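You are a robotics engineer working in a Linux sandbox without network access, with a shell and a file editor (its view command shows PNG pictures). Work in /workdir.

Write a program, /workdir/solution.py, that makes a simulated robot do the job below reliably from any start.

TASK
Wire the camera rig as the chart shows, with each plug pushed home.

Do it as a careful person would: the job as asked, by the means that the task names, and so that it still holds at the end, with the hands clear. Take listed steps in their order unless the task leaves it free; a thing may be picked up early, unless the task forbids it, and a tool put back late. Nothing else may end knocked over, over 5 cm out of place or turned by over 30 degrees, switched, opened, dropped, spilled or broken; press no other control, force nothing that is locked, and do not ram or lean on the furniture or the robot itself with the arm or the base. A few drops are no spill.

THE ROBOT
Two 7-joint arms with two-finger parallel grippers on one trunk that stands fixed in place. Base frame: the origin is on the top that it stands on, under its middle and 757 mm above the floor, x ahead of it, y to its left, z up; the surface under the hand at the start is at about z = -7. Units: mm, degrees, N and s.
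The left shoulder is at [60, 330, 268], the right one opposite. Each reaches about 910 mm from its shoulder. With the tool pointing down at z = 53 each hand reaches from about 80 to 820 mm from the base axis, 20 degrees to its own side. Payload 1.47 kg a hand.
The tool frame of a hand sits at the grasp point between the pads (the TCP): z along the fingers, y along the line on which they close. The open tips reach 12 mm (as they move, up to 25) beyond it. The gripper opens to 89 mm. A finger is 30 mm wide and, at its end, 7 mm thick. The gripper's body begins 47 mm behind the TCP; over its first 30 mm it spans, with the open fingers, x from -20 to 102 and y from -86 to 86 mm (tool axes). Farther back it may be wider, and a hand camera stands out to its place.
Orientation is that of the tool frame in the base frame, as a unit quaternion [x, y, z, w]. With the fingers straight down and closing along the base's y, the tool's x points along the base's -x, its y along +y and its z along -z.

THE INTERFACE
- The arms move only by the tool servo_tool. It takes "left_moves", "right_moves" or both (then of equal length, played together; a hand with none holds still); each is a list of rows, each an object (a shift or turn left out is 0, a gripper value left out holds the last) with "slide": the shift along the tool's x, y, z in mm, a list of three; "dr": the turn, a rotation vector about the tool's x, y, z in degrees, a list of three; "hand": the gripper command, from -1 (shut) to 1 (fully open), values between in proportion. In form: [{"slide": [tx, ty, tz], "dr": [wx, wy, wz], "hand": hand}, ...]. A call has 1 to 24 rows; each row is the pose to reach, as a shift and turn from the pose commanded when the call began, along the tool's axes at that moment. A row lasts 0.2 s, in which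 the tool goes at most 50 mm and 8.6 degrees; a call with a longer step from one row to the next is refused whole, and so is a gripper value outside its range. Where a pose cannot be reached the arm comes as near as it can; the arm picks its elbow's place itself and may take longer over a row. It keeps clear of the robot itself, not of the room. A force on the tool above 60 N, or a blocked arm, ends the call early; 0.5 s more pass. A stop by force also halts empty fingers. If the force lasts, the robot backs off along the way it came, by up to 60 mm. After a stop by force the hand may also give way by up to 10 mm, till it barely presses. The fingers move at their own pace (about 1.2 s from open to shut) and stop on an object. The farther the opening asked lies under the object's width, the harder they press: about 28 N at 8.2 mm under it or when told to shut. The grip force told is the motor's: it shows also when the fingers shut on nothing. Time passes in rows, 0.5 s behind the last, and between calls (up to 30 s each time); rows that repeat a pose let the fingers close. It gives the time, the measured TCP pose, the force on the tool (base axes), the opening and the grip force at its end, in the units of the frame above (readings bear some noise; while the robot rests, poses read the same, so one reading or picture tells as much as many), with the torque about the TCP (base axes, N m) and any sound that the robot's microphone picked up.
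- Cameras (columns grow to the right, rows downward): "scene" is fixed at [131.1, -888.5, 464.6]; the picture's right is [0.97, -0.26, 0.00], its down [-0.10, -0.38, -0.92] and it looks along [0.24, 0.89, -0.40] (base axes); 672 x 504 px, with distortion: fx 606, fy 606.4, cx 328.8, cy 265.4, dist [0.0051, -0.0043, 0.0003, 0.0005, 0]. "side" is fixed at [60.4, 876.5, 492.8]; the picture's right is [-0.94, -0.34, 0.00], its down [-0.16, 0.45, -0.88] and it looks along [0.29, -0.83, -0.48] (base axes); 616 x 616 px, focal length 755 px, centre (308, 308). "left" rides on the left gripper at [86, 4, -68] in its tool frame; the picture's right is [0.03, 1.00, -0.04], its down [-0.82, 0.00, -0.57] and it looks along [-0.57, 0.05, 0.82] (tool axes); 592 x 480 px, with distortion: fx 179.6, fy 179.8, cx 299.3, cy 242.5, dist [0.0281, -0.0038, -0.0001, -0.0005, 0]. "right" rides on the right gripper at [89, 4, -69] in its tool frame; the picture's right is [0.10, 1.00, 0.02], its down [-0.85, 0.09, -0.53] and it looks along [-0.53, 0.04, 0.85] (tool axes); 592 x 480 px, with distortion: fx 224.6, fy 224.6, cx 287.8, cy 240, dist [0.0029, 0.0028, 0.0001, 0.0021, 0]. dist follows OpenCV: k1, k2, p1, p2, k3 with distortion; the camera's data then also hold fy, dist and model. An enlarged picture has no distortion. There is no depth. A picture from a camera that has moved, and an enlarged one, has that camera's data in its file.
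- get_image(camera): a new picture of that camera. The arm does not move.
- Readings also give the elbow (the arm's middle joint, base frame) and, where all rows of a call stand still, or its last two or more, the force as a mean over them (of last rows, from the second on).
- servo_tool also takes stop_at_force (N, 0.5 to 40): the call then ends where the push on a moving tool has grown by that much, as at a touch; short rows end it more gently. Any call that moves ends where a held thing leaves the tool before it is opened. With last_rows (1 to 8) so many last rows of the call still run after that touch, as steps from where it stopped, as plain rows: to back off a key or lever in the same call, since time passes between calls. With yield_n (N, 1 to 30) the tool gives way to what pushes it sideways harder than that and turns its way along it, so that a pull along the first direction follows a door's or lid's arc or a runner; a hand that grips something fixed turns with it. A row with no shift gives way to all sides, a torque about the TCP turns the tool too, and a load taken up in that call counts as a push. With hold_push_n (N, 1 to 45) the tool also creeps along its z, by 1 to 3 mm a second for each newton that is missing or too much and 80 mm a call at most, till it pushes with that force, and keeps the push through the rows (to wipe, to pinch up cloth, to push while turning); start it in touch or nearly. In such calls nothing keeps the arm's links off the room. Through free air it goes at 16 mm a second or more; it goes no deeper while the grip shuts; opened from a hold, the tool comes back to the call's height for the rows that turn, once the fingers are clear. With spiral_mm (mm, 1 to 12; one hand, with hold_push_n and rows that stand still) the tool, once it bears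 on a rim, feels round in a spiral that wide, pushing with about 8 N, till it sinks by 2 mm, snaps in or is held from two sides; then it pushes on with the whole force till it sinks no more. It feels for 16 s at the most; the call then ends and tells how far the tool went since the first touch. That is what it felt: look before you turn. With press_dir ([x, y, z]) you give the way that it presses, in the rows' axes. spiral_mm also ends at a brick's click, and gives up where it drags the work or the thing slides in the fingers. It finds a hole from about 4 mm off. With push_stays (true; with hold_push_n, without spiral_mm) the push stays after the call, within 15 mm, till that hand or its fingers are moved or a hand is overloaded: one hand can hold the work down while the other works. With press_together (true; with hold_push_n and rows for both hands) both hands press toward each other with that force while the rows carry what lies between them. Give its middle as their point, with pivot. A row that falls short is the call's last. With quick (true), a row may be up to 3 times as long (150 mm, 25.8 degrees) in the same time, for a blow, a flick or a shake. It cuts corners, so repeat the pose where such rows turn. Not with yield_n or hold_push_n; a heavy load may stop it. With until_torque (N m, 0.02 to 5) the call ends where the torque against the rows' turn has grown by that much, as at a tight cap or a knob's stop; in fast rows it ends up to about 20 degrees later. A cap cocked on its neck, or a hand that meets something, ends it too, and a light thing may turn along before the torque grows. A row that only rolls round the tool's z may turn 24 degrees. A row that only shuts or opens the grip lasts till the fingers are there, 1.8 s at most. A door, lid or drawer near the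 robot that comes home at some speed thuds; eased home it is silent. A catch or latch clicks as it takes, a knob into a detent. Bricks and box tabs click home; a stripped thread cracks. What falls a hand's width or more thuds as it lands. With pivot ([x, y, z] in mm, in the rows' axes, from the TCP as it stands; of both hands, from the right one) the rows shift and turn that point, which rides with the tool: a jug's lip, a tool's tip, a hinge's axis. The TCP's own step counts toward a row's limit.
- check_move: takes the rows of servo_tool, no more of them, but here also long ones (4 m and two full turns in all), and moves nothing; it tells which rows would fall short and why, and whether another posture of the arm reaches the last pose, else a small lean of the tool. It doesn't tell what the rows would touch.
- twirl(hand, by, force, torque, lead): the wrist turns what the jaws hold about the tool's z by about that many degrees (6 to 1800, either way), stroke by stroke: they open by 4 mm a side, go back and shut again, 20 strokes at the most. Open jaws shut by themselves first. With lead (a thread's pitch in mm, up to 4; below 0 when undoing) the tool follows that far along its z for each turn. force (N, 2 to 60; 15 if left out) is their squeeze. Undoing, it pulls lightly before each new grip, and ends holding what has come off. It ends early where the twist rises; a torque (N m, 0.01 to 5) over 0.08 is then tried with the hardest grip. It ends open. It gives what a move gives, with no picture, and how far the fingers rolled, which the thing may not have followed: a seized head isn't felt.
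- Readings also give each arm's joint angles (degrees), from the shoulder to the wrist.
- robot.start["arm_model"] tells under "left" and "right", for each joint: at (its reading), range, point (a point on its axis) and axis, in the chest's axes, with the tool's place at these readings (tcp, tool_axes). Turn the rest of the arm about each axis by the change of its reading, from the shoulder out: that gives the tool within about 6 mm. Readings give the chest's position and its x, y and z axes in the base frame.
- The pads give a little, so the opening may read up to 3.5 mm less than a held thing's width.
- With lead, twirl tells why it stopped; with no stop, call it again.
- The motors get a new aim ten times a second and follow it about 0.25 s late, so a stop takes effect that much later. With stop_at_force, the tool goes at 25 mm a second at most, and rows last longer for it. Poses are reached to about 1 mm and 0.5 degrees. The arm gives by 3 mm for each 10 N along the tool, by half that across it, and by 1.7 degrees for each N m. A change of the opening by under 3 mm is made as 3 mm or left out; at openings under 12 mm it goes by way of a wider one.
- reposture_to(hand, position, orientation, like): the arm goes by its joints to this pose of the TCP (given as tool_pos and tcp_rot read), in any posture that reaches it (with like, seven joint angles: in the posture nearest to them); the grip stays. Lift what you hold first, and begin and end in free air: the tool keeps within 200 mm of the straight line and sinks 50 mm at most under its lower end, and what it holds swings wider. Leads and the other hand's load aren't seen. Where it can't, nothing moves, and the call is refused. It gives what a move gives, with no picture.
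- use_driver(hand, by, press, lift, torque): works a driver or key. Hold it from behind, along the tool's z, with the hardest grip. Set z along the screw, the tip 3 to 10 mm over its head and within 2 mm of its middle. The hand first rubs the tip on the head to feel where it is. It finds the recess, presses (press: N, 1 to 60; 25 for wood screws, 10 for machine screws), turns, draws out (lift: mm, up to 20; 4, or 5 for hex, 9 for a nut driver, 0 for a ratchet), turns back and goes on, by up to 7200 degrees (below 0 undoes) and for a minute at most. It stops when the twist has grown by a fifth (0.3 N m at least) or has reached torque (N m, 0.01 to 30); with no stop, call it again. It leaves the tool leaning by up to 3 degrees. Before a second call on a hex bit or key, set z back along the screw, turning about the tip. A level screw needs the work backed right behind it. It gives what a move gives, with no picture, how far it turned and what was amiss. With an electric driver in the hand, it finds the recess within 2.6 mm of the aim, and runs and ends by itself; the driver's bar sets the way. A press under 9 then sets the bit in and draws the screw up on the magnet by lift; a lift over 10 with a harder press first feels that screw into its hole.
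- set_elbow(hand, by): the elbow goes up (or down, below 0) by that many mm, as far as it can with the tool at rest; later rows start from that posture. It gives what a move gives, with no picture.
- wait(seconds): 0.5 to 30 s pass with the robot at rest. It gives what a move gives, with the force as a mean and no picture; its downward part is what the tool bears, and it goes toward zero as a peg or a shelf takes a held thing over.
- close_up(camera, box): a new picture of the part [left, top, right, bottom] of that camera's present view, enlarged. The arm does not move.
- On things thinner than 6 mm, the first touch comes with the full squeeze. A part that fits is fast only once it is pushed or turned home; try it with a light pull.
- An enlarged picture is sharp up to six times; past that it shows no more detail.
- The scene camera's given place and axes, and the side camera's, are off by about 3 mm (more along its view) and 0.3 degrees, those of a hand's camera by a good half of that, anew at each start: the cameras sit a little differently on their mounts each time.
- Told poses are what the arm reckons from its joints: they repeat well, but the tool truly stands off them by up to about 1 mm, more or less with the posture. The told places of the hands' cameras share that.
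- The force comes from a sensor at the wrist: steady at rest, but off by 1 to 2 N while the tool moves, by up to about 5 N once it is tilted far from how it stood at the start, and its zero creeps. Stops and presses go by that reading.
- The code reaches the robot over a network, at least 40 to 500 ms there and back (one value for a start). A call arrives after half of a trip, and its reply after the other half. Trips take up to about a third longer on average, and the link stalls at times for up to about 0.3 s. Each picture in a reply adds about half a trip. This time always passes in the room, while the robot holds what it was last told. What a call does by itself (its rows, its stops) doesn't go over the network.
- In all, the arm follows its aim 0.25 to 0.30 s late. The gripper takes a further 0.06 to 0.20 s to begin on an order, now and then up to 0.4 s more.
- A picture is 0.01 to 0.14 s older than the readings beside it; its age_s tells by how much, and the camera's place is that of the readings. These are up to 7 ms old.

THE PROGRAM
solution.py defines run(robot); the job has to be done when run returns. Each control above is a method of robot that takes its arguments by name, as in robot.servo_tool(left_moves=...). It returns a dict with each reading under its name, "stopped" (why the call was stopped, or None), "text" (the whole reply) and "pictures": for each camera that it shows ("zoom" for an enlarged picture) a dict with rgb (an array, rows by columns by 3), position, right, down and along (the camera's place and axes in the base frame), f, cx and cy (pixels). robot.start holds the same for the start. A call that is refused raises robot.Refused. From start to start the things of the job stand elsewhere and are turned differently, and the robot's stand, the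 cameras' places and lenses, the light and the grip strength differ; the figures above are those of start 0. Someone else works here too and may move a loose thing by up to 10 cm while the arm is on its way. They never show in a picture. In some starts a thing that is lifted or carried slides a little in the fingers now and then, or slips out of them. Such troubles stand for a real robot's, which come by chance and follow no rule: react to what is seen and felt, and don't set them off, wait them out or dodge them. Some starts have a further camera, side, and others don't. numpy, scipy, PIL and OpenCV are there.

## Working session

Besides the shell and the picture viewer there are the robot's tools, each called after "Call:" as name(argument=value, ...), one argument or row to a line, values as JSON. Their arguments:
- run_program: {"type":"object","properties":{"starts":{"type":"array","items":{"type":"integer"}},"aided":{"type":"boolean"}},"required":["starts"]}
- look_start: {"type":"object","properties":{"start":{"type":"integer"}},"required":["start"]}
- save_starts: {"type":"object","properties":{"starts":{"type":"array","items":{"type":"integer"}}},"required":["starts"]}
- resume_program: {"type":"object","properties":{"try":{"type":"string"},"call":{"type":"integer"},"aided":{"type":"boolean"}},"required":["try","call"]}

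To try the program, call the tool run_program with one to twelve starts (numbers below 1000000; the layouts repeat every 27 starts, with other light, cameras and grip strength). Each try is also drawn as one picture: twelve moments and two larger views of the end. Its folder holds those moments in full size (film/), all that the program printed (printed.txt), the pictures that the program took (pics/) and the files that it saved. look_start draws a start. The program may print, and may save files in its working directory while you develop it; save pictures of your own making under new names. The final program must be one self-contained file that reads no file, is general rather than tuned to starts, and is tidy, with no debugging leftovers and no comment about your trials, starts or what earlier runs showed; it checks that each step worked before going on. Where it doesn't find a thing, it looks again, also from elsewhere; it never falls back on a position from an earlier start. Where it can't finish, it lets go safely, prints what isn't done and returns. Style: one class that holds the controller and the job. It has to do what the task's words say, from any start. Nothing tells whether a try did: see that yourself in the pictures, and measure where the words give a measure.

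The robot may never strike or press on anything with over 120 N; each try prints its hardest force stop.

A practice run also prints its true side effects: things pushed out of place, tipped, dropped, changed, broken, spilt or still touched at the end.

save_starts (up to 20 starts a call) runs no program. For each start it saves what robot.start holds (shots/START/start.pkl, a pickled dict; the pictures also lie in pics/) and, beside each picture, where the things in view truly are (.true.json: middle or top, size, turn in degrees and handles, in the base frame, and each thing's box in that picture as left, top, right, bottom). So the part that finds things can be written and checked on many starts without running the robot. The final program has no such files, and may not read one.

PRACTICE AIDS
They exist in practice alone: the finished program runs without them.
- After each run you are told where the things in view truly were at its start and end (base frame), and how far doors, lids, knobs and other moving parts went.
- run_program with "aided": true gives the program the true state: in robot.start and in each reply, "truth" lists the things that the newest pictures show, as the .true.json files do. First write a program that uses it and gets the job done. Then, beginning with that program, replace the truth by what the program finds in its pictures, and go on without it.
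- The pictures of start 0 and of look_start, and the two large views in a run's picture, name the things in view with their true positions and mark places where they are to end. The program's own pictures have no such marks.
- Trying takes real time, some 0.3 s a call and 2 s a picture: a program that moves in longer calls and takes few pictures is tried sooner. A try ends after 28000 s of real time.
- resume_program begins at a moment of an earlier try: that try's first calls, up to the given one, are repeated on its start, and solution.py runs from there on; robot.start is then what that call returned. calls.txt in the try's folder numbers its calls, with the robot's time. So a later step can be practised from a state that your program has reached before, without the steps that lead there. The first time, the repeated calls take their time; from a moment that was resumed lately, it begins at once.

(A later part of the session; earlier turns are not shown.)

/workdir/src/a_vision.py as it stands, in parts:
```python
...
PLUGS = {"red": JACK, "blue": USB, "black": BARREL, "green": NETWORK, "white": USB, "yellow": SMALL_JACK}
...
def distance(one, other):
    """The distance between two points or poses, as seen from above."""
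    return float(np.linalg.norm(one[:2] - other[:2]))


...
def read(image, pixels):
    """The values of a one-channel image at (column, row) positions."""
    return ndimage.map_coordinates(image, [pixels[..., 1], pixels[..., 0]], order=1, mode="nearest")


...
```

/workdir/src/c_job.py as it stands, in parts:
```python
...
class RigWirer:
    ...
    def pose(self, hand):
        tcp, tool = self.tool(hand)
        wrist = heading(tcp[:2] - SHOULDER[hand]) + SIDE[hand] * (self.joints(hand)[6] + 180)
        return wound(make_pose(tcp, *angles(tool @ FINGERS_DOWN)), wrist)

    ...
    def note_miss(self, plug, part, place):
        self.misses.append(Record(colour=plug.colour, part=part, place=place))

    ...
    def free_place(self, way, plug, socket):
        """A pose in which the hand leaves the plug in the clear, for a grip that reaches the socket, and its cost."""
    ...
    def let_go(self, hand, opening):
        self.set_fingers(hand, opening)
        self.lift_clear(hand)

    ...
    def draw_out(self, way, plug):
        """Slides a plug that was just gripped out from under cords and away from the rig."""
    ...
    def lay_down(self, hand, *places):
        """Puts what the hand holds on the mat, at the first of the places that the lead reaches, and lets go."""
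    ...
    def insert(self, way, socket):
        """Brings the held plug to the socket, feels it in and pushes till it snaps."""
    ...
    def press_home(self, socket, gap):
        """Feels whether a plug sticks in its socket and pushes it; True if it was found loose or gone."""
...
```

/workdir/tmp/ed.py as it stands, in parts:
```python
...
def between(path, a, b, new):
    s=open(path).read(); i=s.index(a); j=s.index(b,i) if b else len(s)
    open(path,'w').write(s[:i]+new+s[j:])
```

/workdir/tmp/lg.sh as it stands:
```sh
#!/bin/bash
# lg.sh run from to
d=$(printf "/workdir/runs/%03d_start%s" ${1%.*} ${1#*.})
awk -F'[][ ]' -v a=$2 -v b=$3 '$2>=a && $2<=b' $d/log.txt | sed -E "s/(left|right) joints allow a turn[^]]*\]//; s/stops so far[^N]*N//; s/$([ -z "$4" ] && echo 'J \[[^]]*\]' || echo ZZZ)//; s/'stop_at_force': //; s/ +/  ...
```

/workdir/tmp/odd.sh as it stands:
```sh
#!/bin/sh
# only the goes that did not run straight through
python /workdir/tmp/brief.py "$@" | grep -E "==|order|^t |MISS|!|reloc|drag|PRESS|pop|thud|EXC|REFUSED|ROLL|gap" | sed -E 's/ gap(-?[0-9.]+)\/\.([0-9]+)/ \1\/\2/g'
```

View /workdir/tmp/a.png

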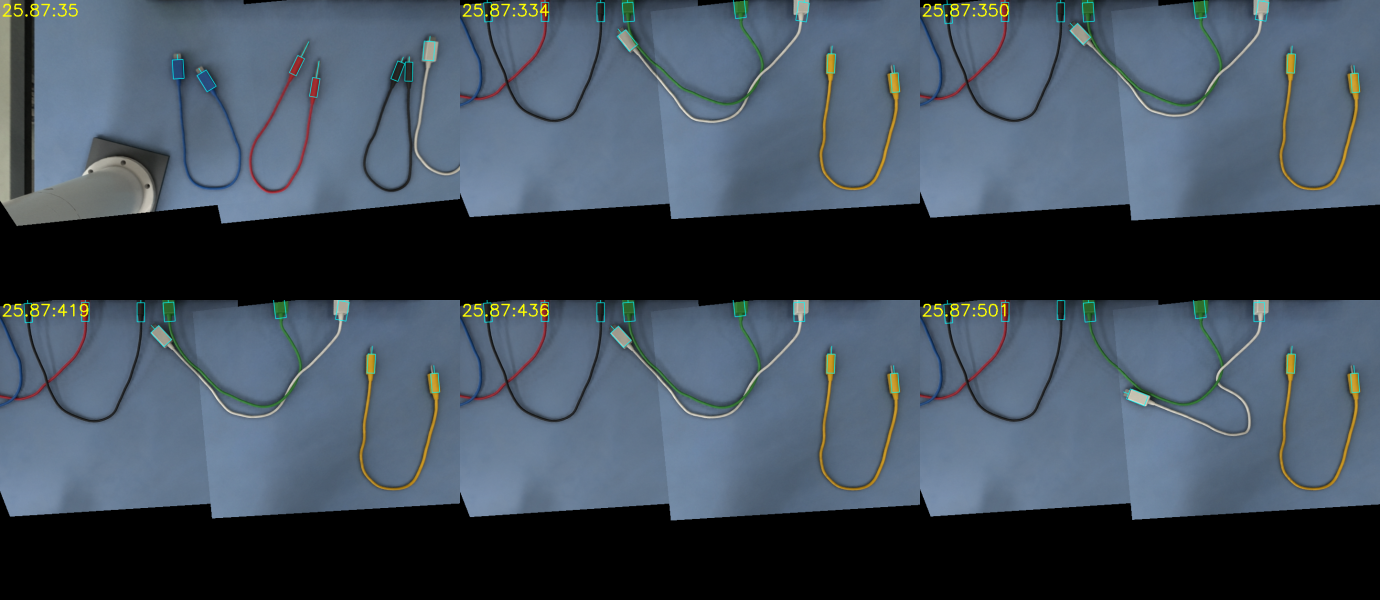

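```bash
cd /workdir && cat > tmp/e1.py <<'E'
exec(open('/workdir/tmp/ed.py').read())
between(C,'''            self.let_go(way.hand, 20)
''','''    def press_home(''','''            self.let_go(way.hand, 20)
        else:
            self.draw_out(way, plug)
            start = self.pose(way.hand)
            if way.direct and self.insert(way, socket):
                socket.filled = True
                self.misses = [miss for miss in self.misses if miss.colour != plug.colour]
                self.let_go(way.hand, PLUGS[plug.colour].width + 10)
                return
            self.lay_down(way.hand, self.free_place(way, plug, socket).pose, start)
        if way.direct or distance(self.pose(way.hand), way.grip) < 20:
            self.note_miss(plug, way.part, self.pose(way.hand))

''')
E
cat tmp/ed.py; python tmp/e1.py; ./build.sh; grep -n -A30 'def plug_in' src/c_job.py
```

```text
A,B,C,Z='/workdir/src/a_vision.py','/workdir/src/b_plan.py','/workdir/src/c_job.py','/workdir/src/z_debug.py'
def sub(path, old, new, count=1):
    s=open(path).read()
    assert s.count(old)>=1, old
    open(path,'w').write(s.replace(old,new,count))
def between(path, a, b, new):
    s=open(path).read(); i=s.index(a); j=s.index(b,i) if b else len(s)
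    open(path,'w').write(s[:i]+new+s[j:])
1626 solution.py
636:    def plug_in(self, plug, socket):
637-        """One go at bringing a loose plug home, or else to a place from which that can be done."""
638-        self.snapped = False
639-        way = self.fetch(plug, socket)
640-        if way is None:
641-            return
642-        if way.drag:
643-            self.move(way.hand, shifted(self.free_place(way, plug, socket).pose, up=9), pace=10.0,
644-                      stop_at_force=DRAG_FORCE)
645-            self.let_go(way.hand, 20)
646-        else:
647-            self.draw_out(way, plug)
648-            start = self.pose(way.hand)
649-            if way.direct and self.insert(way, socket):
650-                socket.filled = True
651-                self.misses = [miss for miss in self.misses if miss.colour != plug.colour]
652-                self.let_go(way.hand, PLUGS[plug.colour].width + 10)
653-                return
654-            self.lay_down(way.hand, self.free_place(way, plug, socket).pose, start)
655-        if way.direct or distance(self.pose(way.hand), way.grip) < 20:
656-            self.note_miss(plug, way.part, self.pose(way.hand))
657-
658-    def press_home(self, socket, gap):
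659-        """Feels whether a plug sticks in its socket and pushes it; True if it was found loose or gone."""
660-        (hand, seat), width = self.hand_for(socket), PLUGS[socket.colour].width
661-        grip, self.snapped = shifted(seat, -max(gap, 0)), False
662-        if not self.bring(hand, at_height(grip, self.origin[2] + HOVER_HEIGHT)):
663-            return False
664-        self.set_fingers(hand, width + 10)
665-        self.move(hand, shifted(grip, up=30))
666-        self.ease_elbow(hand)
```

Call:
run_program(
  starts=[86,113,140,102,103,104,106,108,121,95,114,105],
)

```text
start 86: the program ran to its end; ended at 1183 s after 541 calls; force stops 0; side effects: none; picture: runs/027_start86/film.png
truly, at the start (base frame, mm): red lead middle [288.0, 182.0, -3.0]; red plug middle [399.0, 264.0, 0.0], turned -72.0 degrees; red plug middle [425.0, 180.0, 0.0], turned -72.0 degrees; blue lead middle [227.0, 276.0, -3.0]; blue plug middle [269.0, 403.0, 0.0], turned -48.0 degrees; blue plug middle [359.0, 307.0, 0.0], turned -37.0 degrees; black lead middle [295.0, 51.0, -2.0]; black plug middle [443.0, 106.0, 0.0], turned -79.0 degrees; black plug middle [368.0, 34.0, 0.0], turned -53.0 degrees; green lead middle [308.0, -255.0, -3.0]; green plug middle [437.0, -237.0, 0.0], turned -62.0 degrees; green plug middle [396.0, -159.0, 0.0], turned -62.0 degrees; white lead middle [277.0, 40.0, 0.0]; white plug middle [370.0, -50.0, 0.0], turned -104.0 degrees; white plug middle [415.0, 79.0, 0.0], turned -91.0 degrees; yellow lead middle [266.0, -407.0, -3.0]
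truly, at the end (base frame, mm): red lead middle [375.0, 250.0, 12.0]; red plug middle [460.0, 418.0, 26.0], turned -86.0 degrees; red plug middle [478.0, 131.0, 26.0], turned -87.0 degrees; blue lead middle [357.0, 196.0, 13.0]; blue plug middle [456.0, 323.0, 26.0], turned -86.0 degrees; blue plug middle [469.0, 92.0, 25.0], turned 88.0 degrees; black lead middle [435.0, 108.0, 24.0]; black plug middle [473.0, 49.0, 26.0], turned -85.0 degrees; black plug middle [461.0, 227.0, 26.0], turned -83.0 degrees; green lead middle [372.0, -109.0, 7.0]; green plug middle [488.0, -172.0, 26.0], turned -84.0 degrees; green plug middle [476.0, 7.0, 26.0], turned -84.0 degrees; white lead middle [381.0, -140.0, 10.0]; white plug middle [492.0, -265.0, 26.0], turned -89.0 degrees; white plug middle [478.0, -33.0, 26.0], turned -85.0 degrees; yellow lead middle [394.0, -221.0, 11.0]
All twelve plugs are home.

start 113: the program ran to its end; ended at 3789 s after 1758 calls; force stops 0; side effects: none; picture: runs/027_start113/film.png
truly, at the start (base frame, mm): red lead middle [288.0, 182.0, -3.0]; red plug middle [399.0, 264.0, 0.0], turned -72.0 degrees; red plug middle [425.0, 180.0, 0.0], turned -72.0 degrees; blue lead middle [228.0, 274.0, -3.0]; blue plug middle [270.0, 403.0, 0.0], turned -45.0 degrees; blue plug middle [359.0, 307.0, 0.0], turned -37.0 degrees; black lead middle [295.0, 51.0, -2.0]; black plug middle [442.0, 106.0, 0.0], turned -79.0 degrees; black plug middle [372.0, 29.0, 0.0], turned -59.0 degrees; green lead middle [308.0, -255.0, -3.0]; green plug middle [437.0, -237.0, 0.0], turned -62.0 degrees; green plug middle [396.0, -159.0, 0.0], turned -62.0 degrees; white lead middle [277.0, 40.0, 0.0]; white plug middle [370.0, -50.0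, 0.0], turned -104.0 degrees; white plug middle [414.0, 79.0, 0.0], turned -91.0 degrees; yellow lead middle [266.0, -407.0, -3.0]
truly, at the end (base frame, mm): red lead middle [379.0, 246.0, 9.0]; red plug middle [460.0, 419.0, 26.0], turned -86.0 degrees; red plug middle [478.0, 131.0, 26.0], turned -87.0 degrees; blue lead middle [356.0, 198.0, 9.0]; blue plug middle [456.0, 322.0, 26.0], turned -85.0 degrees; blue plug middle [470.0, 90.0, 26.0], turned -87.0 degrees; black lead middle [356.0, 120.0, 8.0]; black plug middle [461.0, 228.0, 26.0], turned -86.0 degrees; black plug middle [473.0, 49.0, 25.0], turned -88.0 degrees; green lead middle [381.0, -125.0, 13.0]; green plug middle [488.0, -170.0, 26.0], turned -88.0 degrees; green plug middle [477.0, 8.0, 26.0], turned -84.0 degrees; white lead middle [331.0, -157.0, 10.0]; white plug middle [492.0, -264.0, 26.0], turned -91.0 degrees; white plug middle [328.0, -24.0, 5.0], turned -82.0 degrees; yellow lead middle [394.0, -221.0, 11.0]
Not done: no plug is home in USB 2.

start 140: the program ran to its end; ended at 966 s after 483 calls; force stops 0; side effects: none; picture: runs/027_start140/film.png
truly, at the start (base frame, mm): red lead middle [288.0, 182.0, -3.0]; red plug middle [399.0, 264.0, 0.0], turned -72.0 degrees; red plug middle [425.0, 180.0, 0.0], turned -72.0 degrees; blue lead middle [227.0, 275.0, -3.0]; blue plug middle [270.0, 403.0, 0.0], turned -46.0 degrees; blue plug middle [359.0, 308.0, 0.0], turned -37.0 degrees; black lead middle [295.0, 51.0, -2.0]; black plug middle [442.0, 106.0, 0.0], turned -79.0 degrees; black plug middle [375.0, 26.0, 0.0], turned -62.0 degrees; green lead middle [308.0, -255.0, -3.0]; green plug middle [437.0, -237.0, 0.0], turned -62.0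 degrees; green plug middle [396.0, -159.0, 0.0], turned -62.0 degrees; white lead middle [277.0, 40.0, 0.0]; white plug middle [371.0, -50.0, 0.0], turned -105.0 degrees; white plug middle [414.0, 79.0, 0.0], turned -91.0 degrees; yellow lead middle [266.0, -407.0, -3.0]
truly, at the end (base frame, mm): red lead middle [372.0, 249.0, 15.0]; red plug middle [459.0, 418.0, 26.0], turned -86.0 degrees; red plug middle [477.0, 131.0, 26.0], turned -86.0 degrees; blue lead middle [357.0, 210.0, 11.0]; blue plug middle [456.0, 323.0, 27.0], turned -86.0 degrees; blue plug middle [470.0, 90.0, 27.0], turned -88.0 degrees; black lead middle [368.0, 104.0, 10.0]; black plug middle [462.0, 227.0, 26.0], turned -83.0 degrees; black plug middle [473.0, 49.0, 25.0], turned -86.0 degrees; green lead middle [372.0, -107.0, 7.0]; green plug middle [489.0, -171.0, 26.0], turned -87.0 degrees; green plug middle [477.0, 8.0, 26.0], turned -85.0 degrees; white lead middle [382.0, -140.0, 10.0]; white plug middle [493.0, -265.0, 26.0], turned -88.0 degrees; white plug middle [478.0, -32.0, 26.0], turned -87.0 degrees; yellow lead middle [394.0, -220.0, 12.0]
All twelve plugs are home.

start 102: the program ran to its end; ended at 1843 s after 932 calls; force stops 0; side effects: none; picture: runs/027_start102/film.png
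truly, at the start (base frame, mm): red lead middle [340.0, 314.0, -4.0]; red plug middle [488.0, 377.0, 0.0], turned -84.0 degrees; red plug middle [441.0, 229.0, 0.0], turned -112.0 degrees; blue lead middle [298.0, 506.0, -4.0]; blue plug middle [415.0, 457.0, 0.0], turned -136.0 degrees; blue plug middle [378.0, 429.0, 0.0], turned -103.0 degrees; black lead middle [293.0, 147.0, -4.0]; black plug middle [419.0, 182.0, 0.0], turned -94.0 degrees; black plug middle [399.0, 144.0, 0.0], turned -58.0 degrees; green lead middle [252.0, -36.0, -2.0]; green plug middle [305.0, -124.0, 0.0], turned -98.0 degrees; green plug middle [393.0, -79.0, 0.0], turned -136.0 degrees; white lead middle [311.0, 21.0, -4.0]; white plug middle [385.0, 6.0, 0.0], turned -41.0 degrees; white plug middle [445.0, 80.0, 0.0], turned -61.0 degrees; yellow lead middle [194.0, -217.0, -4.0]
truly, at the end (base frame, mm): red lead middle [438.0, 355.0, 8.0]; red plug middle [564.0, 482.0, 25.0], turned -99.0 degrees; red plug middle [516.0, 198.0, 25.0], turned -100.0 degrees; blue lead middle [413.0, 292.0, 11.0]; blue plug middle [539.0, 390.0, 26.0], turned -99.0 degrees; blue plug middle [500.0, 160.0, 25.0], turned -102.0 degrees; black lead middle [396.0, 229.0, 8.0]; black plug middle [523.0, 296.0, 25.0], turned -99.0 degrees; black plug middle [494.0, 119.0, 25.0], turned -100.0 degrees; green lead middle [361.0, 9.0, 7.0]; green plug middle [461.0, -98.0, 25.0], turned -102.0 degrees; green plug middle [490.0, 78.0, 25.0], turned -98.0 degrees; white lead middle [335.0, -24.0, 4.0]; white plug middle [391.0, -164.0, 1.0], turned -107.0 degrees; white plug middle [481.0, 38.0, 25.0], turned -98.0 degrees; yellow lead middle [359.0, -125.0, 9.0]
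Not done: no plug is home in CAMERA B.

start 103: the program ran to its end; ended at 867 s after 463 calls; force stops 0; side effects: none; picture: runs/027_start103/film.png
truly, at the start (base frame, mm): red lead middle [255.0, 334.0, 2.0]; red plug middle [399.0, 267.0, 6.0], turned -149.0 degrees; red plug middle [288.0, 216.0, 6.0], turned -137.0 degrees; blue lead middle [227.0, 440.0, 2.0]; blue plug middle [348.0, 480.0, 5.0], turned -91.0 degrees; blue plug middle [349.0, 386.0, 5.0], turned -97.0 degrees; black lead middle [263.0, 86.0, 2.0]; black plug middle [380.0, 182.0, 6.0], turned -67.0 degrees; black plug middle [369.0, 65.0, 6.0], turned -58.0 degrees; green lead middle [349.0, -76.0, 2.0]; green plug middle [378.0, -173.0, 5.0], turned -143.0 degrees; green plug middle [451.0, -171.0, 5.0], turned -108.0 degrees; white lead middle [285.0, 7.0, 4.0]; white plug middle [414.0, -10.0, 6.0], turned -61.0 degrees; white plug middle [378.0, 115.0, 5.0], turned -62.0 degrees; yellow lead middle [318.0, -379.0, 2.0]
truly, at the end (base frame, mm): red lead middle [321.0, 269.0, 18.0]; red plug middle [401.0, 434.0, 32.0], turned -80.0 degrees; red plug middle [449.0, 155.0, 32.0], turned -81.0 degrees; blue lead middle [322.0, 202.0, 12.0]; blue plug middle [407.0, 339.0, 31.0], turned -80.0 degrees; blue plug middle [446.0, 111.0, 32.0], turned -81.0 degrees; black lead middle [325.0, 143.0, 14.0]; black plug middle [424.0, 245.0, 32.0], turned -80.0 degrees; black plug middle [454.0, 69.0, 32.0], turned -81.0 degrees; green lead middle [377.0, -66.0, 13.0]; green plug middle [493.0, -149.0, 32.0], turned -81.0 degrees; green plug middle [463.0, 27.0, 32.0], turned -80.0 degrees; white lead middle [381.0, -134.0, 13.0]; white plug middle [507.0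, -242.0, 32.0], turned -81.0 degrees; white plug middle [468.0, -15.0, 32.0], turned -81.0 degrees; yellow lead middle [406.0, -217.0, 17.0]
All twelve plugs are home.

start 104: the program ran to its end; ended at 941 s after 432 calls; force stops 0; side effects: none; picture: runs/027_start104/film.png
truly, at the start (base frame, mm): red lead middle [257.0, 180.0, -5.0]; red plug middle [354.0, 251.0, -2.0], turned -71.0 degrees; red plug middle [405.0, 201.0, -2.0], turned -81.0 degrees; blue lead middle [233.0, 401.0, -5.0]; blue plug middle [339.0, 486.0, -2.0], turned -64.0 degrees; blue plug middle [361.0, 349.0, -2.0], turned -99.0 degrees; black lead middle [238.0, 58.0, -4.0]; black plug middle [338.0, 140.0, -2.0], turned -70.0 degrees; black plug middle [367.0, 57.0, -1.0], turned -72.0 degrees; green lead middle [236.0, -155.0, -5.0]; green plug middle [351.0, -191.0, -2.0], turned -55.0 degrees; green plug middle [355.0, -124.0, -2.0], turned -106.0 degrees; white lead middle [288.0, -14.0, -3.0]; white plug middle [407.0, -88.0, -2.0], turned -112.0 degrees; white plug middle [391.0, -28.0, -2.0], turned -125.0 degrees; yellow lead middle [265.0, -328.0, -5.0]
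truly, at the end (base frame, mm): red lead middle [359.0, 272.0, 9.0]; red plug middle [453.0, 424.0, 25.0], turned -90.0 degrees; red plug middle [451.0, 141.0, 25.0], turned -90.0 degrees; blue lead middle [333.0, 212.0, 7.0]; blue plug middle [442.0, 328.0, 25.0], turned -88.0 degrees; blue plug middle [441.0, 99.0, 25.0], turned -92.0 degrees; black lead middle [328.0, 140.0, 5.0]; black plug middle [441.0, 233.0, 25.0], turned -89.0 degrees; black plug middle [441.0, 55.0, 25.0], turned -90.0 degrees; green lead middle [328.0, -87.0, 8.0]; green plug middle [443.0, -167.0, 25.0], turned -88.0 degrees; green plug middle [443.0, 12.0, 25.0], turned -90.0 degrees; white lead middle [339.0, -123.0, 7.0]; white plug middle [441.0, -260.0, 25.0], turned -94.0 degrees; white plug middle [441.0, -30.0, 24.0], turned -91.0 degrees; yellow lead middle [344.0, -213.0, 9.0]
All twelve plugs are home.

start 106: the program ran to its end; ended at 807 s after 422 calls; force stops 0; side effects: none; picture: runs/027_start106/film.png
truly, at the start (base frame, mm): red lead middle [291.0, 203.0, 3.0]; red plug middle [379.0, 283.0, 6.0], turned -79.0 degrees; red plug middle [445.0, 217.0, 6.0], turned -68.0 degrees; blue lead middle [255.0, 436.0, 3.0]; blue plug middle [382.0, 386.0, 6.0], turned -123.0 degrees; blue plug middle [322.0, 346.0, 6.0], turned -139.0 degrees; black lead middle [278.0, 71.0, 3.0]; black plug middle [399.0, 112.0, 6.0], turned -94.0 degrees; black plug middle [399.0, 23.0, 6.0], turned -93.0 degrees; green lead middle [255.0, -140.0, 3.0]; green plug middle [370.0, -216.0, 6.0], turned -102.0 degrees; green plug middle [370.0, -144.0, 6.0], turned -123.0 degrees; white lead middle [266.0, 11.0, 3.0]; white plug middle [392.0, -14.0,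 6.0], turned -82.0 degrees; white plug middle [379.0, 73.0, 6.0], turned -83.0 degrees; yellow lead middle [223.0, -261.0, 3.0]
truly, at the end (base frame, mm): red lead middle [371.0, 254.0, 17.0]; red plug middle [491.0, 379.0, 33.0], turned -95.0 degrees; red plug middle [465.0, 98.0, 33.0], turned -96.0 degrees; blue lead middle [354.0, 175.0, 17.0]; blue plug middle [473.0, 285.0, 34.0], turned -95.0 degrees; blue plug middle [451.0, 57.0, 33.0], turned -98.0 degrees; black lead middle [340.0, 112.0, 14.0]; black plug middle [463.0, 190.0, 33.0], turned -94.0 degrees; black plug middle [447.0, 13.0, 33.0], turned -96.0 degrees; green lead middle [320.0, -108.0, 14.0]; green plug middle [427.0, -207.0, 33.0], turned -96.0 degrees; green plug middle [445.0, -30.0, 33.0], turned -95.0 degrees; white lead middle [320.0, -177.0, 17.0]; white plug middle [417.0, -301.0, 33.0], turned -96.0 degrees; white plug middle [439.0, -72.0, 33.0], turned -95.0 degrees; yellow lead middle [324.0, -246.0, 16.0]
All twelve plugs are home.

start 108: the program ran to its end; ended at 1100 s after 464 calls; force stops 0; side effects: none; picture: runs/027_start108/film.png
truly, at the start (base frame, mm): red lead middle [125.0, 148.0, -4.0]; red plug middle [198.0, 219.0, -1.0], turned -84.0 degrees; red plug middle [259.0, 219.0, -1.0], turned -51.0 degrees; blue lead middle [233.0, 322.0, -4.0]; blue plug middle [257.0, 426.0, -1.0], turned -44.0 degrees; blue plug middle [336.0, 420.0, -1.0], turned -27.0 degrees; black lead middle [189.0, -10.0, -4.0]; black plug middle [287.0, 84.0, -1.0], turned -40.0 degrees; black plug middle [282.0, 30.0, -1.0], turned -34.0 degrees; green lead middle [190.0, -143.0, -3.0]; green plug middle [275.0, -209.0, -1.0], turned -85.0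 degrees; green plug middle [342.0, -85.0, -1.0], turned -78.0 degrees; white lead middle [240.0, -98.0, -4.0]; white plug middle [368.0, -113.0, -1.0], turned -77.0 degrees; white plug middle [348.0, -27.0, -1.0], turned -77.0 degrees; yellow lead middle [266.0, -339.0, -4.0]
truly, at the end (base frame, mm): red lead middle [303.0, 274.0, 12.0]; red plug middle [394.0, 429.0, 26.0], turned -85.0 degrees; red plug middle [417.0, 145.0, 26.0], turned -85.0 degrees; blue lead middle [293.0, 213.0, 8.0]; blue plug middle [391.0, 334.0, 26.0], turned -85.0 degrees; blue plug middle [410.0, 103.0, 26.0], turned -86.0 degrees; black lead middle [298.0, 134.0, 6.0]; black plug middle [399.0, 239.0, 26.0], turned -85.0 degrees; black plug middle [413.0, 61.0, 26.0], turned -85.0 degrees; green lead middle [309.0, -80.0, 8.0]; green plug middle [432.0, -159.0, 26.0], turned -86.0 degrees; green plug middle [418.0, 19.0, 26.0], turned -85.0 degrees; white lead middle [321.0, -145.0, 9.0]; white plug middle [438.0, -254.0, 26.0], turned -86.0 degrees; white plug middle [420.0, -23.0, 26.0], turned -85.0 degrees; yellow lead middle [337.0, -213.0, 10.0]
All twelve plugs are home.

start 121: the program ran to its end; ended at 964 s after 451 calls; force stops 0; side effects: none; picture: runs/027_start121/film.png
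truly, at the start (base frame, mm): red lead middle [192.0, 204.0, -7.0]; red plug middle [324.0, 268.0, -3.0], turned -84.0 degrees; red plug middle [314.0, 191.0, -3.0], turned -67.0 degrees; blue lead middle [188.0, 235.0, -6.0]; blue plug middle [255.0, 330.0, -3.0], turned -57.0 degrees; blue plug middle [335.0, 247.0, -3.0], turned -74.0 degrees; black lead middle [158.0, 37.0, -7.0]; black plug middle [250.0, 75.0, -3.0], turned -114.0 degrees; black plug middle [285.0, 56.0, -3.0], turned -56.0 degrees; green lead middle [204.0, -191.0, -6.0]; green plug middle [338.0, -120.0, -3.0], turned -49.0 degrees; green plug middle [203.0, -64.0, -2.0], turned -38.0 degrees; white lead middle [211.0, -65.0, -7.0]; white plug middle [338.0, -86.0, -3.0], turned -79.0 degrees; white plug middle [322.0, 0.0, -3.0], turned -79.0 degrees; yellow lead middle [334.0, -252.0, -7.0]
truly, at the end (base frame, mm): red lead middle [273.0, 253.0, 8.0]; red plug middle [362.0, 409.0, 23.0], turned -83.0 degrees; red plug middle [394.0, 125.0, 23.0], turned -84.0 degrees; blue lead middle [269.0, 187.0, 5.0]; blue plug middle [363.0, 313.0, 23.0], turned -83.0 degrees; blue plug middle [389.0, 83.0, 24.0], turned -85.0 degrees; black lead middle [269.0, 116.0, 7.0]; black plug middle [372.0, 219.0, 23.0], turned -84.0 degrees; black plug middle [393.0, 41.0, 23.0], turned -84.0 degrees; green lead middle [297.0, -109.0, 5.0]; green plug middle [420.0, -178.0, 23.0], turned -84.0 degrees; green plug middle [400.0, -1.0, 23.0], turned -82.0 degrees; white lead middle [308.0, -167.0, 8.0]; white plug middle [429.0, -273.0, 23.0], turned -84.0 degrees; white plug middle [403.0, -42.0, 24.0], turned -84.0 degrees; yellow lead middle [329.0, -237.0, 6.0]
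All twelve plugs are home.

start 95: the program ran to its end; ended at 1451 s after 710 calls; force stops 0; side effects: none; picture: runs/027_start95/film.png
truly, at the start (base frame, mm): red lead middle [349.0, 127.0, -7.0]; red plug middle [471.0, 115.0, -4.0], turned -112.0 degrees; red plug middle [466.0, 54.0, -4.0], turned -140.0 degrees; blue lead middle [358.0, 274.0, -7.0]; blue plug middle [481.0, 341.0, -4.0], turned -77.0 degrees; blue plug middle [475.0, 235.0, -4.0], turned -84.0 degrees; black lead middle [283.0, -33.0, -5.0]; black plug middle [412.0, 0.0, -4.0], turned -88.0 degrees; black plug middle [394.0, -46.0, -3.0], turned -79.0 degrees; green lead middle [233.0, -282.0, -7.0]; green plug middle [312.0, -324.0, -4.0], turned -79.0 degrees; green plug middle [368.0, -325.0, -4.0], turned -126.0 degrees; white lead middle [299.0, -79.0, -6.0]; white plug middle [425.0, -116.0, -4.0], turned -96.0 degrees; white plug middle [412.0, -77.0, -4.0], turned -103.0 degrees; yellow lead middle [206.0, -525.0, -7.0]
truly, at the end (base frame, mm): red lead middle [410.0, 99.0, 5.0]; red plug middle [531.0, 235.0, 23.0], turned -98.0 degrees; red plug middle [489.0, -46.0, 23.0], turned -99.0 degrees; blue lead middle [383.0, 45.0, 5.0]; blue plug middle [507.0, 142.0, 23.0], turned -98.0 degrees; blue plug middle [473.0, -85.0, 23.0], turned -100.0 degrees; black lead middle [384.0, -66.0, 6.0]; black plug middle [493.0, 48.0, 23.0], turned -98.0 degrees; black plug middle [466.0, -129.0, 22.0], turned 93.0 degrees; green lead middle [333.0, -246.0, 4.0]; green plug middle [436.0, -347.0, 23.0], turned -99.0 degrees; green plug middle [462.0, -171.0, 23.0], turned -98.0 degrees; white lead middle [339.0, -305.0, 8.0]; white plug middle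 [419.0, -442.0, 22.0], turned -97.0 degrees; white plug middle [454.0, -212.0, 24.0], turned -99.0 degrees; yellow lead middle [331.0, -378.0, 7.0]
All twelve plugs are home.

start 114: the program ran to its end; ended at 1012 s after 431 calls; force stops 0; side effects: none; picture: runs/027_start114/film.png
truly, at the start (base frame, mm): red lead middle [206.0, 88.0, -5.0]; red plug middle [350.0, 94.0, -1.0], turned -101.0 degrees; red plug middle [323.0, 57.0, -1.0], turned -85.0 degrees; blue lead middle [176.0, 206.0, -5.0]; blue plug middle [286.0, 285.0, -1.0], turned -73.0 degrees; blue plug middle [278.0, 233.0, -1.0], turned -44.0 degrees; black lead middle [256.0, -94.0, -5.0]; black plug middle [373.0, -72.0, -1.0], turned -95.0 degrees; black plug middle [378.0, -91.0, -1.0], turned -75.0 degrees; green lead middle [303.0, -323.0, -5.0]; green plug middle [429.0, -326.0, -1.0], turned -114.0 degrees; green plug middle [398.0, -244.0, -1.0], turned -55.0 degrees; white lead middle [305.0, -176.0, -5.0]; white plug middle [432.0, -204.0, -1.0], turned -83.0 degrees; white plug middle [421.0, -117.0, -1.0], turned -83.0 degrees; yellow lead middle [360.0, -515.0, -5.0]
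truly, at the end (base frame, mm): red lead middle [335.0, 134.0, 10.0]; red plug middle [393.0, 309.0, 26.0], turned -75.0 degrees; red plug middle [462.0, 37.0, 26.0], turned -76.0 degrees; blue lead middle [388.0, 117.0, 22.0]; blue plug middle [406.0, 216.0, 25.0], turned -79.0 degrees; blue plug middle [463.0, -6.0, 27.0], turned -81.0 degrees; black lead middle [340.0, 9.0, 9.0]; black plug middle [431.0, 123.0, 26.0], turned -75.0 degrees; black plug middle [474.0, -50.0, 27.0], turned -75.0 degrees; green lead middle [436.0, -221.0, 24.0]; green plug middle [532.0, -264.0, 26.0], turned -75.0 degrees; green plug middle [488.0, -92.0, 26.0], turned -74.0 degrees; white lead middle [420.0, -256.0, 8.0]; white plug middle [554.0, -356.0, 26.0], turned -77.0 degrees; white plug middle [496.0, -134.0, 25.0], turned -75.0 degrees; yellow lead middle [446.0, -334.0, 13.0]
All twelve plugs are home.

start 105: the program ran to its end; ended at 1534 s after 793 calls; force stops 0; side effects: none; picture: runs/027_start105/film.png
truly, at the start (base frame, mm): red lead middle [273.0, 199.0, -6.0]; red plug middle [411.0, 203.0, -2.0], turned -107.0 degrees; red plug middle [385.0, 119.0, -2.0], turned -107.0 degrees; blue lead middle [325.0, 490.0, -6.0]; blue plug middle [439.0, 414.0, -2.0], turned -126.0 degrees; blue plug middle [345.0, 368.0, -2.0], turned -154.0 degrees; black lead middle [244.0, 116.0, -5.0]; black plug middle [318.0, 177.0, -2.0], turned -110.0 degrees; black plug middle [398.0, 61.0, -2.0], turned -96.0 degrees; green lead middle [143.0, -46.0, -6.0]; green plug middle [224.0, -127.0, -2.0], turned -98.0 degrees; green plug middle [291.0, -39.0, -2.0], turned -109.0 degrees; white lead middle [256.0, -43.0, -3.0]; white plug middle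 [368.0, -95.0, -2.0], turned -98.0 degrees; white plug middle [380.0, -8.0, -2.0], turned -98.0 degrees; yellow lead middle [88.0, -207.0, -6.0]
truly, at the end (base frame, mm): red lead middle [412.0, 272.0, 12.0]; red plug middle [539.0, 412.0, 25.0], turned -104.0 degrees; red plug middle [467.0, 138.0, 25.0], turned -105.0 degrees; blue lead middle [376.0, 241.0, 7.0]; blue plug middle [506.0, 323.0, 23.0], turned -105.0 degrees; blue plug middle [447.0, 100.0, 25.0], turned -106.0 degrees; black lead middle [346.0, 166.0, 9.0]; black plug middle [481.0, 231.0, 24.0], turned -104.0 degrees; black plug middle [435.0, 59.0, 25.0], turned -106.0 degrees; green lead middle [290.0, -43.0, 6.0]; green plug middle [381.0, -156.0, 24.0], turned -105.0 degrees; green plug middle [427.0, 17.0, 25.0], turned -104.0 degrees; white lead middle [282.0, -121.0, 10.0]; white plug middle [355.0, -247.0, 25.0], turned -105.0 degrees; white plug middle [414.0, -24.0, 25.0], turned -104.0 degrees; yellow lead middle [273.0, -176.0, 8.0]
All twelve plugs are home.
```

```bash
cd /workdir && tmp/odd.sh runs/027_start{102,113,86,105} | sed -E 's/( -?[0-9.]+\/[0-9]+){7,}//' | cut -c1-150
```

```text
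== runs/027_start102
< choose_order [green, white, red, black, blue, yellow]
89 whi(419,-13,22) 1.33>CAMERA B c.76(z2,p-5,r4) L12@0 R H(2,1,21).73 !insert
107 whi(413,-136,-31) 1.33>CAMERA B c.79 R H(3,2,24).69 !insert
126 whi(380,-226,-25) 1.34>CAMERA B c.72(z3,p-4,r-1) R H(2,1,19).71 !insert
144 whi(395,-127,-10) 1.34>CAMERA B L2@0 R-cord-reloc
158 whi(438,49,54) 1.32>USB 2 L-cord-reloc
202 whi(375,-221,-29) 1.34>CAMERA B c.76(z2,p-4,r-2) R H(2,1,22).70 !insert
220 whi(397,-126,-25) 1.33>CAMERA B c.76 R H(2,2,27).68 !insert
238 whi(376,-226,-31) 1.34>CAMERA B c.77(z3,p-5,r-1) R H(2,1,21).68 !insert
256 whi(398,-125,-24) 1.32>CAMERA B L1@0 R-cord-reloc
270 whi(370,-224,-41) 1.33>CAMERA B c.77(z3,p-8,r-1) R H(2,1,16).77 !insert
288 whi(397,-127,-13) 1.34>CAMERA B R-cord-reloc
302 whi(366,-223,-45) 1.33>CAMERA B c.78(z3,p-8,r-1) R H(2,1,20).70 !insert
496 yel(284,-281,-69) 1.31>LOAD CEL c.80 R H(1,0,-0).91 snap
546 whi(397,-127,-13) 1.34>CAMERA B R-cord-out-drag
560 whi(305,-22,-59) 1.25>CAMERA B c.66 L184@30 R H(4,4,29).49 !insert
582 whi(399,-124,-12) 1.34>CAMERA B L2@0 R-cord-reloc
596 whi(390,-163,-29) 1.33>CAMERA B L2@0 R-cord-reloc
610 whi(394,-126,-9) 1.34>CAMERA B L68@0 !grip MISS
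622 whi(395,-126,-9) 1.34>CAMERA B L5@0 R-cord-drag
635 whi(361,-122,-18) 1.34>CAMERA B R-cord-drag
675 whi(242,-68,-73) 1.28>CAMERA B c.78 R H(1,2,24).68 !insert
693 whi(392,-164,-17) 1.34>CAMERA B L2@0 R-cord-reloc
707 whi(395,-128,-11) 1.34>CAMERA B L7@0 R-cord-drag
720 whi(363,-122,-19) 1.34>CAMERA B R-cord-drag
733 whi(243,-66,-71) 1.29>CAMERA B c.79 R H(2,2,25).68 !insert
751 whi(396,-146,-12) 1.34>CAMERA B L1@0 R-cord-reloc
765 whi(389,-162,-28) 1.34>CAMERA B L1@0 R-cord-reloc
806 whi(395,-126,-8) 1.34>CAMERA B L4@-0 R-cord-drag
819 whi(362,-124,-19) 1.34>CAMERA B R-cord-drag
832 whi(244,-68,-71) 1.29>CAMERA B c.79 R H(2,2,25).67 !insert
850 whi(392,-164,-17) 1.34>CAMERA B L2@0 R-cord-reloc
864 whi(394,-128,-10) 1.34>CAMERA B L4@0 R-cord-drag
877 whi(361,-124,-20) 1.34>CAMERA B R-cord-drag
890 whi(241,-66,-71) 1.28>CAMERA B c.76 R H(2,2,25).66 !insert
t 1843 ])} real 2369 cpu 42
== runs/027_start113
< choose_order [green, white, black, red, blue, yellow]
115 whi(424,54,46) 1.32>USB 2 c.77(z3,p-7,r-2) L309@30 !grip MISS
132 whi(455,64,40) 1.34>USB 2 L3@0 L-cord-out-drag
155 whi(473,-78,64) 1.14>USB 2 L234@0 !grip MISS
175 whi(477,-83,60) 0.99>USB 2 MISS
199 whi(476,-71,62) 0.88>USB 2 L218@-0 !reach !grip MISS 7.1/10
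236 whi(472,-68,74) 0.87>USB 2 L190@-0 !grip MISS
268 whi(472,-68,74) 0.85>USB 2 L178@0 !grip MISS
282 bla(458,-83,87) 1.10>POWER MISS
348 bla(478,-123,101) 1.27>POWER MISS
372 bla(478,-123,101) 1.26>POWER MISS
396 bla(478,-124,101) 1.28>DC IN MISS
420 bla(432,-171,-117) 0.85>DC IN MISS
444 bla(479,-124,101) 1.26>POWER MISS
471 bla(478,-123,101) 1.27>POWER MISS
537 blu(361,308,53) 1.31>USB 1 c.91 L !carry !insert
584 blu(406,225,29) 1.33>USB 1 c.86 L !carry !insert !carry !carry
606 blu(411,218,20) 1.33>USB 1 L-cord-out-drag
619 blu(250,148,-51) 1.34>USB 1 c.92 L H(-0,1,-2).84 P(3,0,0) !push H(-1,2,6).72 P(3,1,-1) snap
686 yel(476,-198,-19) 1.28>FORCE L57@0 !reach !grip MISS
699 yel(476,-193,-14) 1.23>FORCE L208@0 !grip MISS
711 yel(476,-189,-10) 1.17>FORCE L291@0 !reach !grip MISS
727 yel(475,-186,-6) 1.20>FORCE L218@-0 !grip MISS
739 yel(474,-183,-3) 1.11>FORCE L156@-0 !grip MISS
755 yel(473,-181,-1) 1.07>FORCE L236@0 !grip MISS
767 yel(468,-179,4) 1.02>FORCE L287@-0 !grip MISS
804 whi(476,-77,58) 1.04>USB 2 L191@0 !grip MISS
816 whi(476,-77,57) 1.01>USB 2 L246@-0 !grip MISS
831 whi(476,-78,58) 1.04>USB 2 L230@-0 !grip MISS
844 whi(476,-76,58) 0.99>USB 2 L163@0 !grip MISS
867 whi(476,-78,57) 1.03>USB 2 L227@-0 !grip MISS
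880 whi(477,-75,57) 1.00>USB 2 L243@-0 !grip MISS
895 whi(476,-76,57) 1.02>USB 2 L338@-0 !grip MISS
931 bla(456,-84,80) 1.08>POWER L113@-0 !grip MISS
950 bla(456,-83,78) 1.08>POWER L212@0 !grip MISS
1037 bla(457,-84,77) 1.08>POWER L56@0 Rb-cord-out-drag
1131 bla(462,-147,51) 1.17>DC IN L-cord-out-drag
1154 bla(387,-164,37) 0.82>DC IN c.27(z2,p3,r-24) c.27(z2,p3,r-24) MISS
1182 bla(410,-138,33) 1.10>POWER R-cord-out-drag
1200 bla(329,-62,-31) 1.10>POWER R-cord-out-reloc
1216 yel(337,-136,53) 1.33>FORCE c.77 L107@10 L H(-7,0,-0).93 !insert
1237 yel(417,-95,34) 1.32>FORCE R-cord-reloc
1252 yel(426,-133,18) 1.32>FORCE R-cord-reloc
1269 yel(417,-90,36) 1.32>FORCE c.85 R H(-0,1,0).95 snap
1324 whi(345,2,55) 1.19>USB 2 c.82(z4,p0,r-90) L13@0 R-ROLL-reloc
1347 whi(419,52,32) 0.97>USB 2 c.62(z4,p-2,r91) L1@0 L-ROLL-reloc
1369 whi(405,-15,14) 0.96>USB 2 L16@0 R-cord-out-reloc
1384 whi(410,50,22) 1.05>USB 2 c.88(z6,p-4,r69) L-ROLL-reloc
1405 whi(362,-6,6) 1.10>USB 2 c.85(z6,p-1,r59) R-ROLL-reloc
1421 whi(424,33,14) 1.08>USB 2 c.88(z6,p-3,r62) L-ROLL-reloc
1443 whi(382,-9,2) 1.16>USB 2 c.83(z5,p1,r58) R-ROLL-reloc
1485 bla(405,208,65) 1.12>POWER c.74(z5,p-10,r-18) L H(-1,1,-3).82 P(3,1,-2) !push H(-10,-0,-2).93 !insert
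1519 bla(394,246,65) 1.12>POWER c.75(z4,p-10,r-14) L H(-1,0,-1).93 P(3,0,-2) !push H(-12,0,4).79 !insert
1555 bla(401,189,61) 1.14>POWER c.77(z4,p-8,r45) L H(-1,1,-3).88 P(2,0,2) snap
1606 whi(423,31,13) 1.09>USB 2 c.88(z8,p-3,r63) L23@0 L-ROLL-out-reloc
1633 whi(362,-10,0) 1.03>USB 2 c.82(z6,p-1,r62) R-ROLL-reloc
1649 whi(318,-17,18) 0.99>USB 2 c.89(z7,p-2,r60) R-ROLL-reloc
1665 whi(385,-8,3) 1.13>USB 2 c.79(z6,p-1,r63) R-ROLL-reloc
1681 whi(331,-17,12) 1.01>USB 2 c.89(z6,p-2,r60) R-ROLL-reloc
1697 whi(389,-15,-0) 1.09>USB 2 c.85(z6,p-2,r65) R-ROLL-reloc
1713 whi(345,13,32) 1.03>USB 2 c.86(z7,p0,r52) L-ROLL-reloc
t 3788 ])} real 4029 cpu 91
== runs/027_start86
< choose_order [green, white, black, red, blue, yellow]
109 whi(418,60,49) 1.33>USB 2 c.66(z1,p-6,r1) L333@35 !grip MISS
129 whi(420,59,50) 1.34>USB 2 c.65(z0,p-5,r7) L283@35 L H(-6,0,-2).89 P(0,0,0) snap !slip
195 bla(470,-2,32) 1.16>DC IN R-cord-out-drag
209 bla(364,-42,-35) 0.97>DC IN R-cord-out-reloc
274 red(419,185,-31) 1.28>STOP c.63 MISS
281 red(419,185,-31) 1.27>STOP L-cord-reloc
331 blu(360,308,54) 1.33>USB 1 c.93 L !carry !insert
374 blu(413,267,40) 1.34>USB 1 c.87 L !carry !insert !carry
396 blu(408,267,41) 1.34>USB 1 L-cord-out-drag
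459 yel(344,-134,46) 1.33>FORCE c.62 L120@-40 !grip MISS
475 yel(360,-114,67) 1.32>FORCE Rb-cord-out-drag
493 yel(325,-197,68) 1.33>FORCE c.74 L3@0 L-out H(-1,0,-1).00 P(6,0,0) snap
t 1183 ])} real 1823 cpu 25
== runs/027_start105
< choose_order [black, green, white, red, blue, yellow]
 !reach
150 whi(388,-98,7) 1.35>CAMERA B L5@0 L-cord-out-drag !reach !reach !reach !reach !reach !reach !reach !reach !reach !reach !reach !reach !reach !reac
191 whi(190,-41,18) 0.00>USB 2 !reach !reach !reach !reach !reach !reach !reach !reach !reach !reach !reach !reach !reach !reach !reach !reach !reach 
420 blu(378,327,-56) 1.08>USB 1 Lb-cord-out-reloc !reach
473 blu(482,405,51) 1.01>CAMERA A L133@-0 !grip MISS
485 blu(483,405,53) 1.05>CAMERA A L146@-0 !grip MISS
497 blu(484,406,53) 1.04>CAMERA A L158@0 !grip MISS
509 blu(483,404,54) 1.05>CAMERA A L11@0 L-cord-out-drag
526 blu(412,303,69) 0.89>CAMERA A c.75(z2,p-7,r-6) MISS
538 blu(412,303,68) 0.89>CAMERA A L-cord-out-drag
554 blu(360,256,60) 1.09>CAMERA A c.72(z1,p-5,r-4) MISS
593 yel(197,-276,-82) 1.32>LOAD CEL L-cord-reloc
610 yel(268,-305,-62) 1.31>LOAD CEL c.81 R H(-0,1,-1).00 P(4,-2,1) snap
660 blu(359,256,60) 1.09>CAMERA A L110@-0 !grip MISS
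676 blu(360,256,60) 1.08>CAMERA A L127@0 !grip MISS
688 blu(360,256,60) 1.08>CAMERA A L131@0 !grip MISS
700 blu(360,256,61) 1.08>CAMERA A L63@0 !grip MISS
712 blu(360,256,60) 1.08>CAMERA A L160@0 !grip MISS
724 blu(360,256,60) 1.08>CAMERA A L10@0 L-cord-out-drag
738 blu(248,178,132) 1.35>CAMERA A c.88(z1,p-4,r-4) L8@0 L H(-0,2,0).92 P(2,0,-2) snap
t 1534 ])} real 1950 cpu 34
```

```bash
cd /workdir && tmp/lg.sh 27.102 89 200 | grep -E 'fit|fetch|snap' | cut -c1-190; python tmp/show.py a 4 340 300 27.102:94f,94g,101f,112f,112g,119f,138f,185f
```

```text
[93 172] fit close_look [-3.3 -0.6 1.6 -0.6 -5.1 3.8] 0.76 true None
[98 179] < fetch {hand=right grip=[411.2 -17.6 19.5 21. -5.1 0. ] part=body direct=True roll=0.00 back_out=0 behind=0 drag=False cost=0.50 slide=0.00 middle=[ 9.2 -0. -19.4]}
[100 190] fit look_in_hand [ 1.5 0.3 1. -0.2 21. -0.5] 0.73 true None
[111 213] fit close_look [-2. -0.7 0.8 -1.1 -0.9 -1. ] 0.79 true None
[116 221] < fetch {hand=right grip=[ 405.3 -131.1 18.2 -32.9 0. 0. ] part=body direct=True roll=0.00 back_out=0 behind=0 drag=False cost=6.43 slide=0.00 middle=[ 8.7 -0. -20.7]}
[119 228] fit look_in_hand [ 2.6 0.3 1.5 -0.2 23.9 -0.2] 0.69 true None
[130 250] fit close_look [-2.6 -0.8 2.6 -1.1 -3.7 -1.3] 0.72 true None
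[135 259] < fetch {hand=right grip=[ 372. -221.7 19.4 -26. -3.7 0. ] part=body direct=True roll=0.00 back_out=0 behind=0 drag=False cost=6.36 slide=0.00 middle=[ 8.3 -0. -18.1]}
[137 264] fit look_in_hand [ 1.8 0.4 0.7 -0.8 18.9 -0.5] 0.71 true None
[151 293] < fetch {hand=right grip=[ 349.7 -118. 17.2 -12.6 0. 0. ] part=cord direct=False roll=0.00 back_out=0 behind=46.30 drag=False cost=10.55 slide=-0.00}
[166 332] < fetch {hand=left grip=[409.5 12.7 17.2 41.2 0. 0. ] part=cord direct=False roll=0.00 back_out=0 behind=46.30 drag=False cost=11.50 slide=0.00}
[179 364] fit close_look [-2.5 -0.6 0.4 0.1 -1.2 3.7] 0.78 true None
[184 372] < fetch {hand=right grip=[400.2 -11.8 18.2 13.4 0. 0. ] part=body direct=True roll=0.00 back_out=0 behind=0 drag=False cost=0.48 slide=0.00 middle=[ 9.1 -0. -20.2]}
[186 379] fit look_in_hand [-0.1 0.5 1. -0.2 -3.4 -0.4] 0.75 true None
[194 394] . r 1 [473.4 40.1 45.0] F [-11.2 1.6 -2.7] w 17.5 22.1 heard: snap
```

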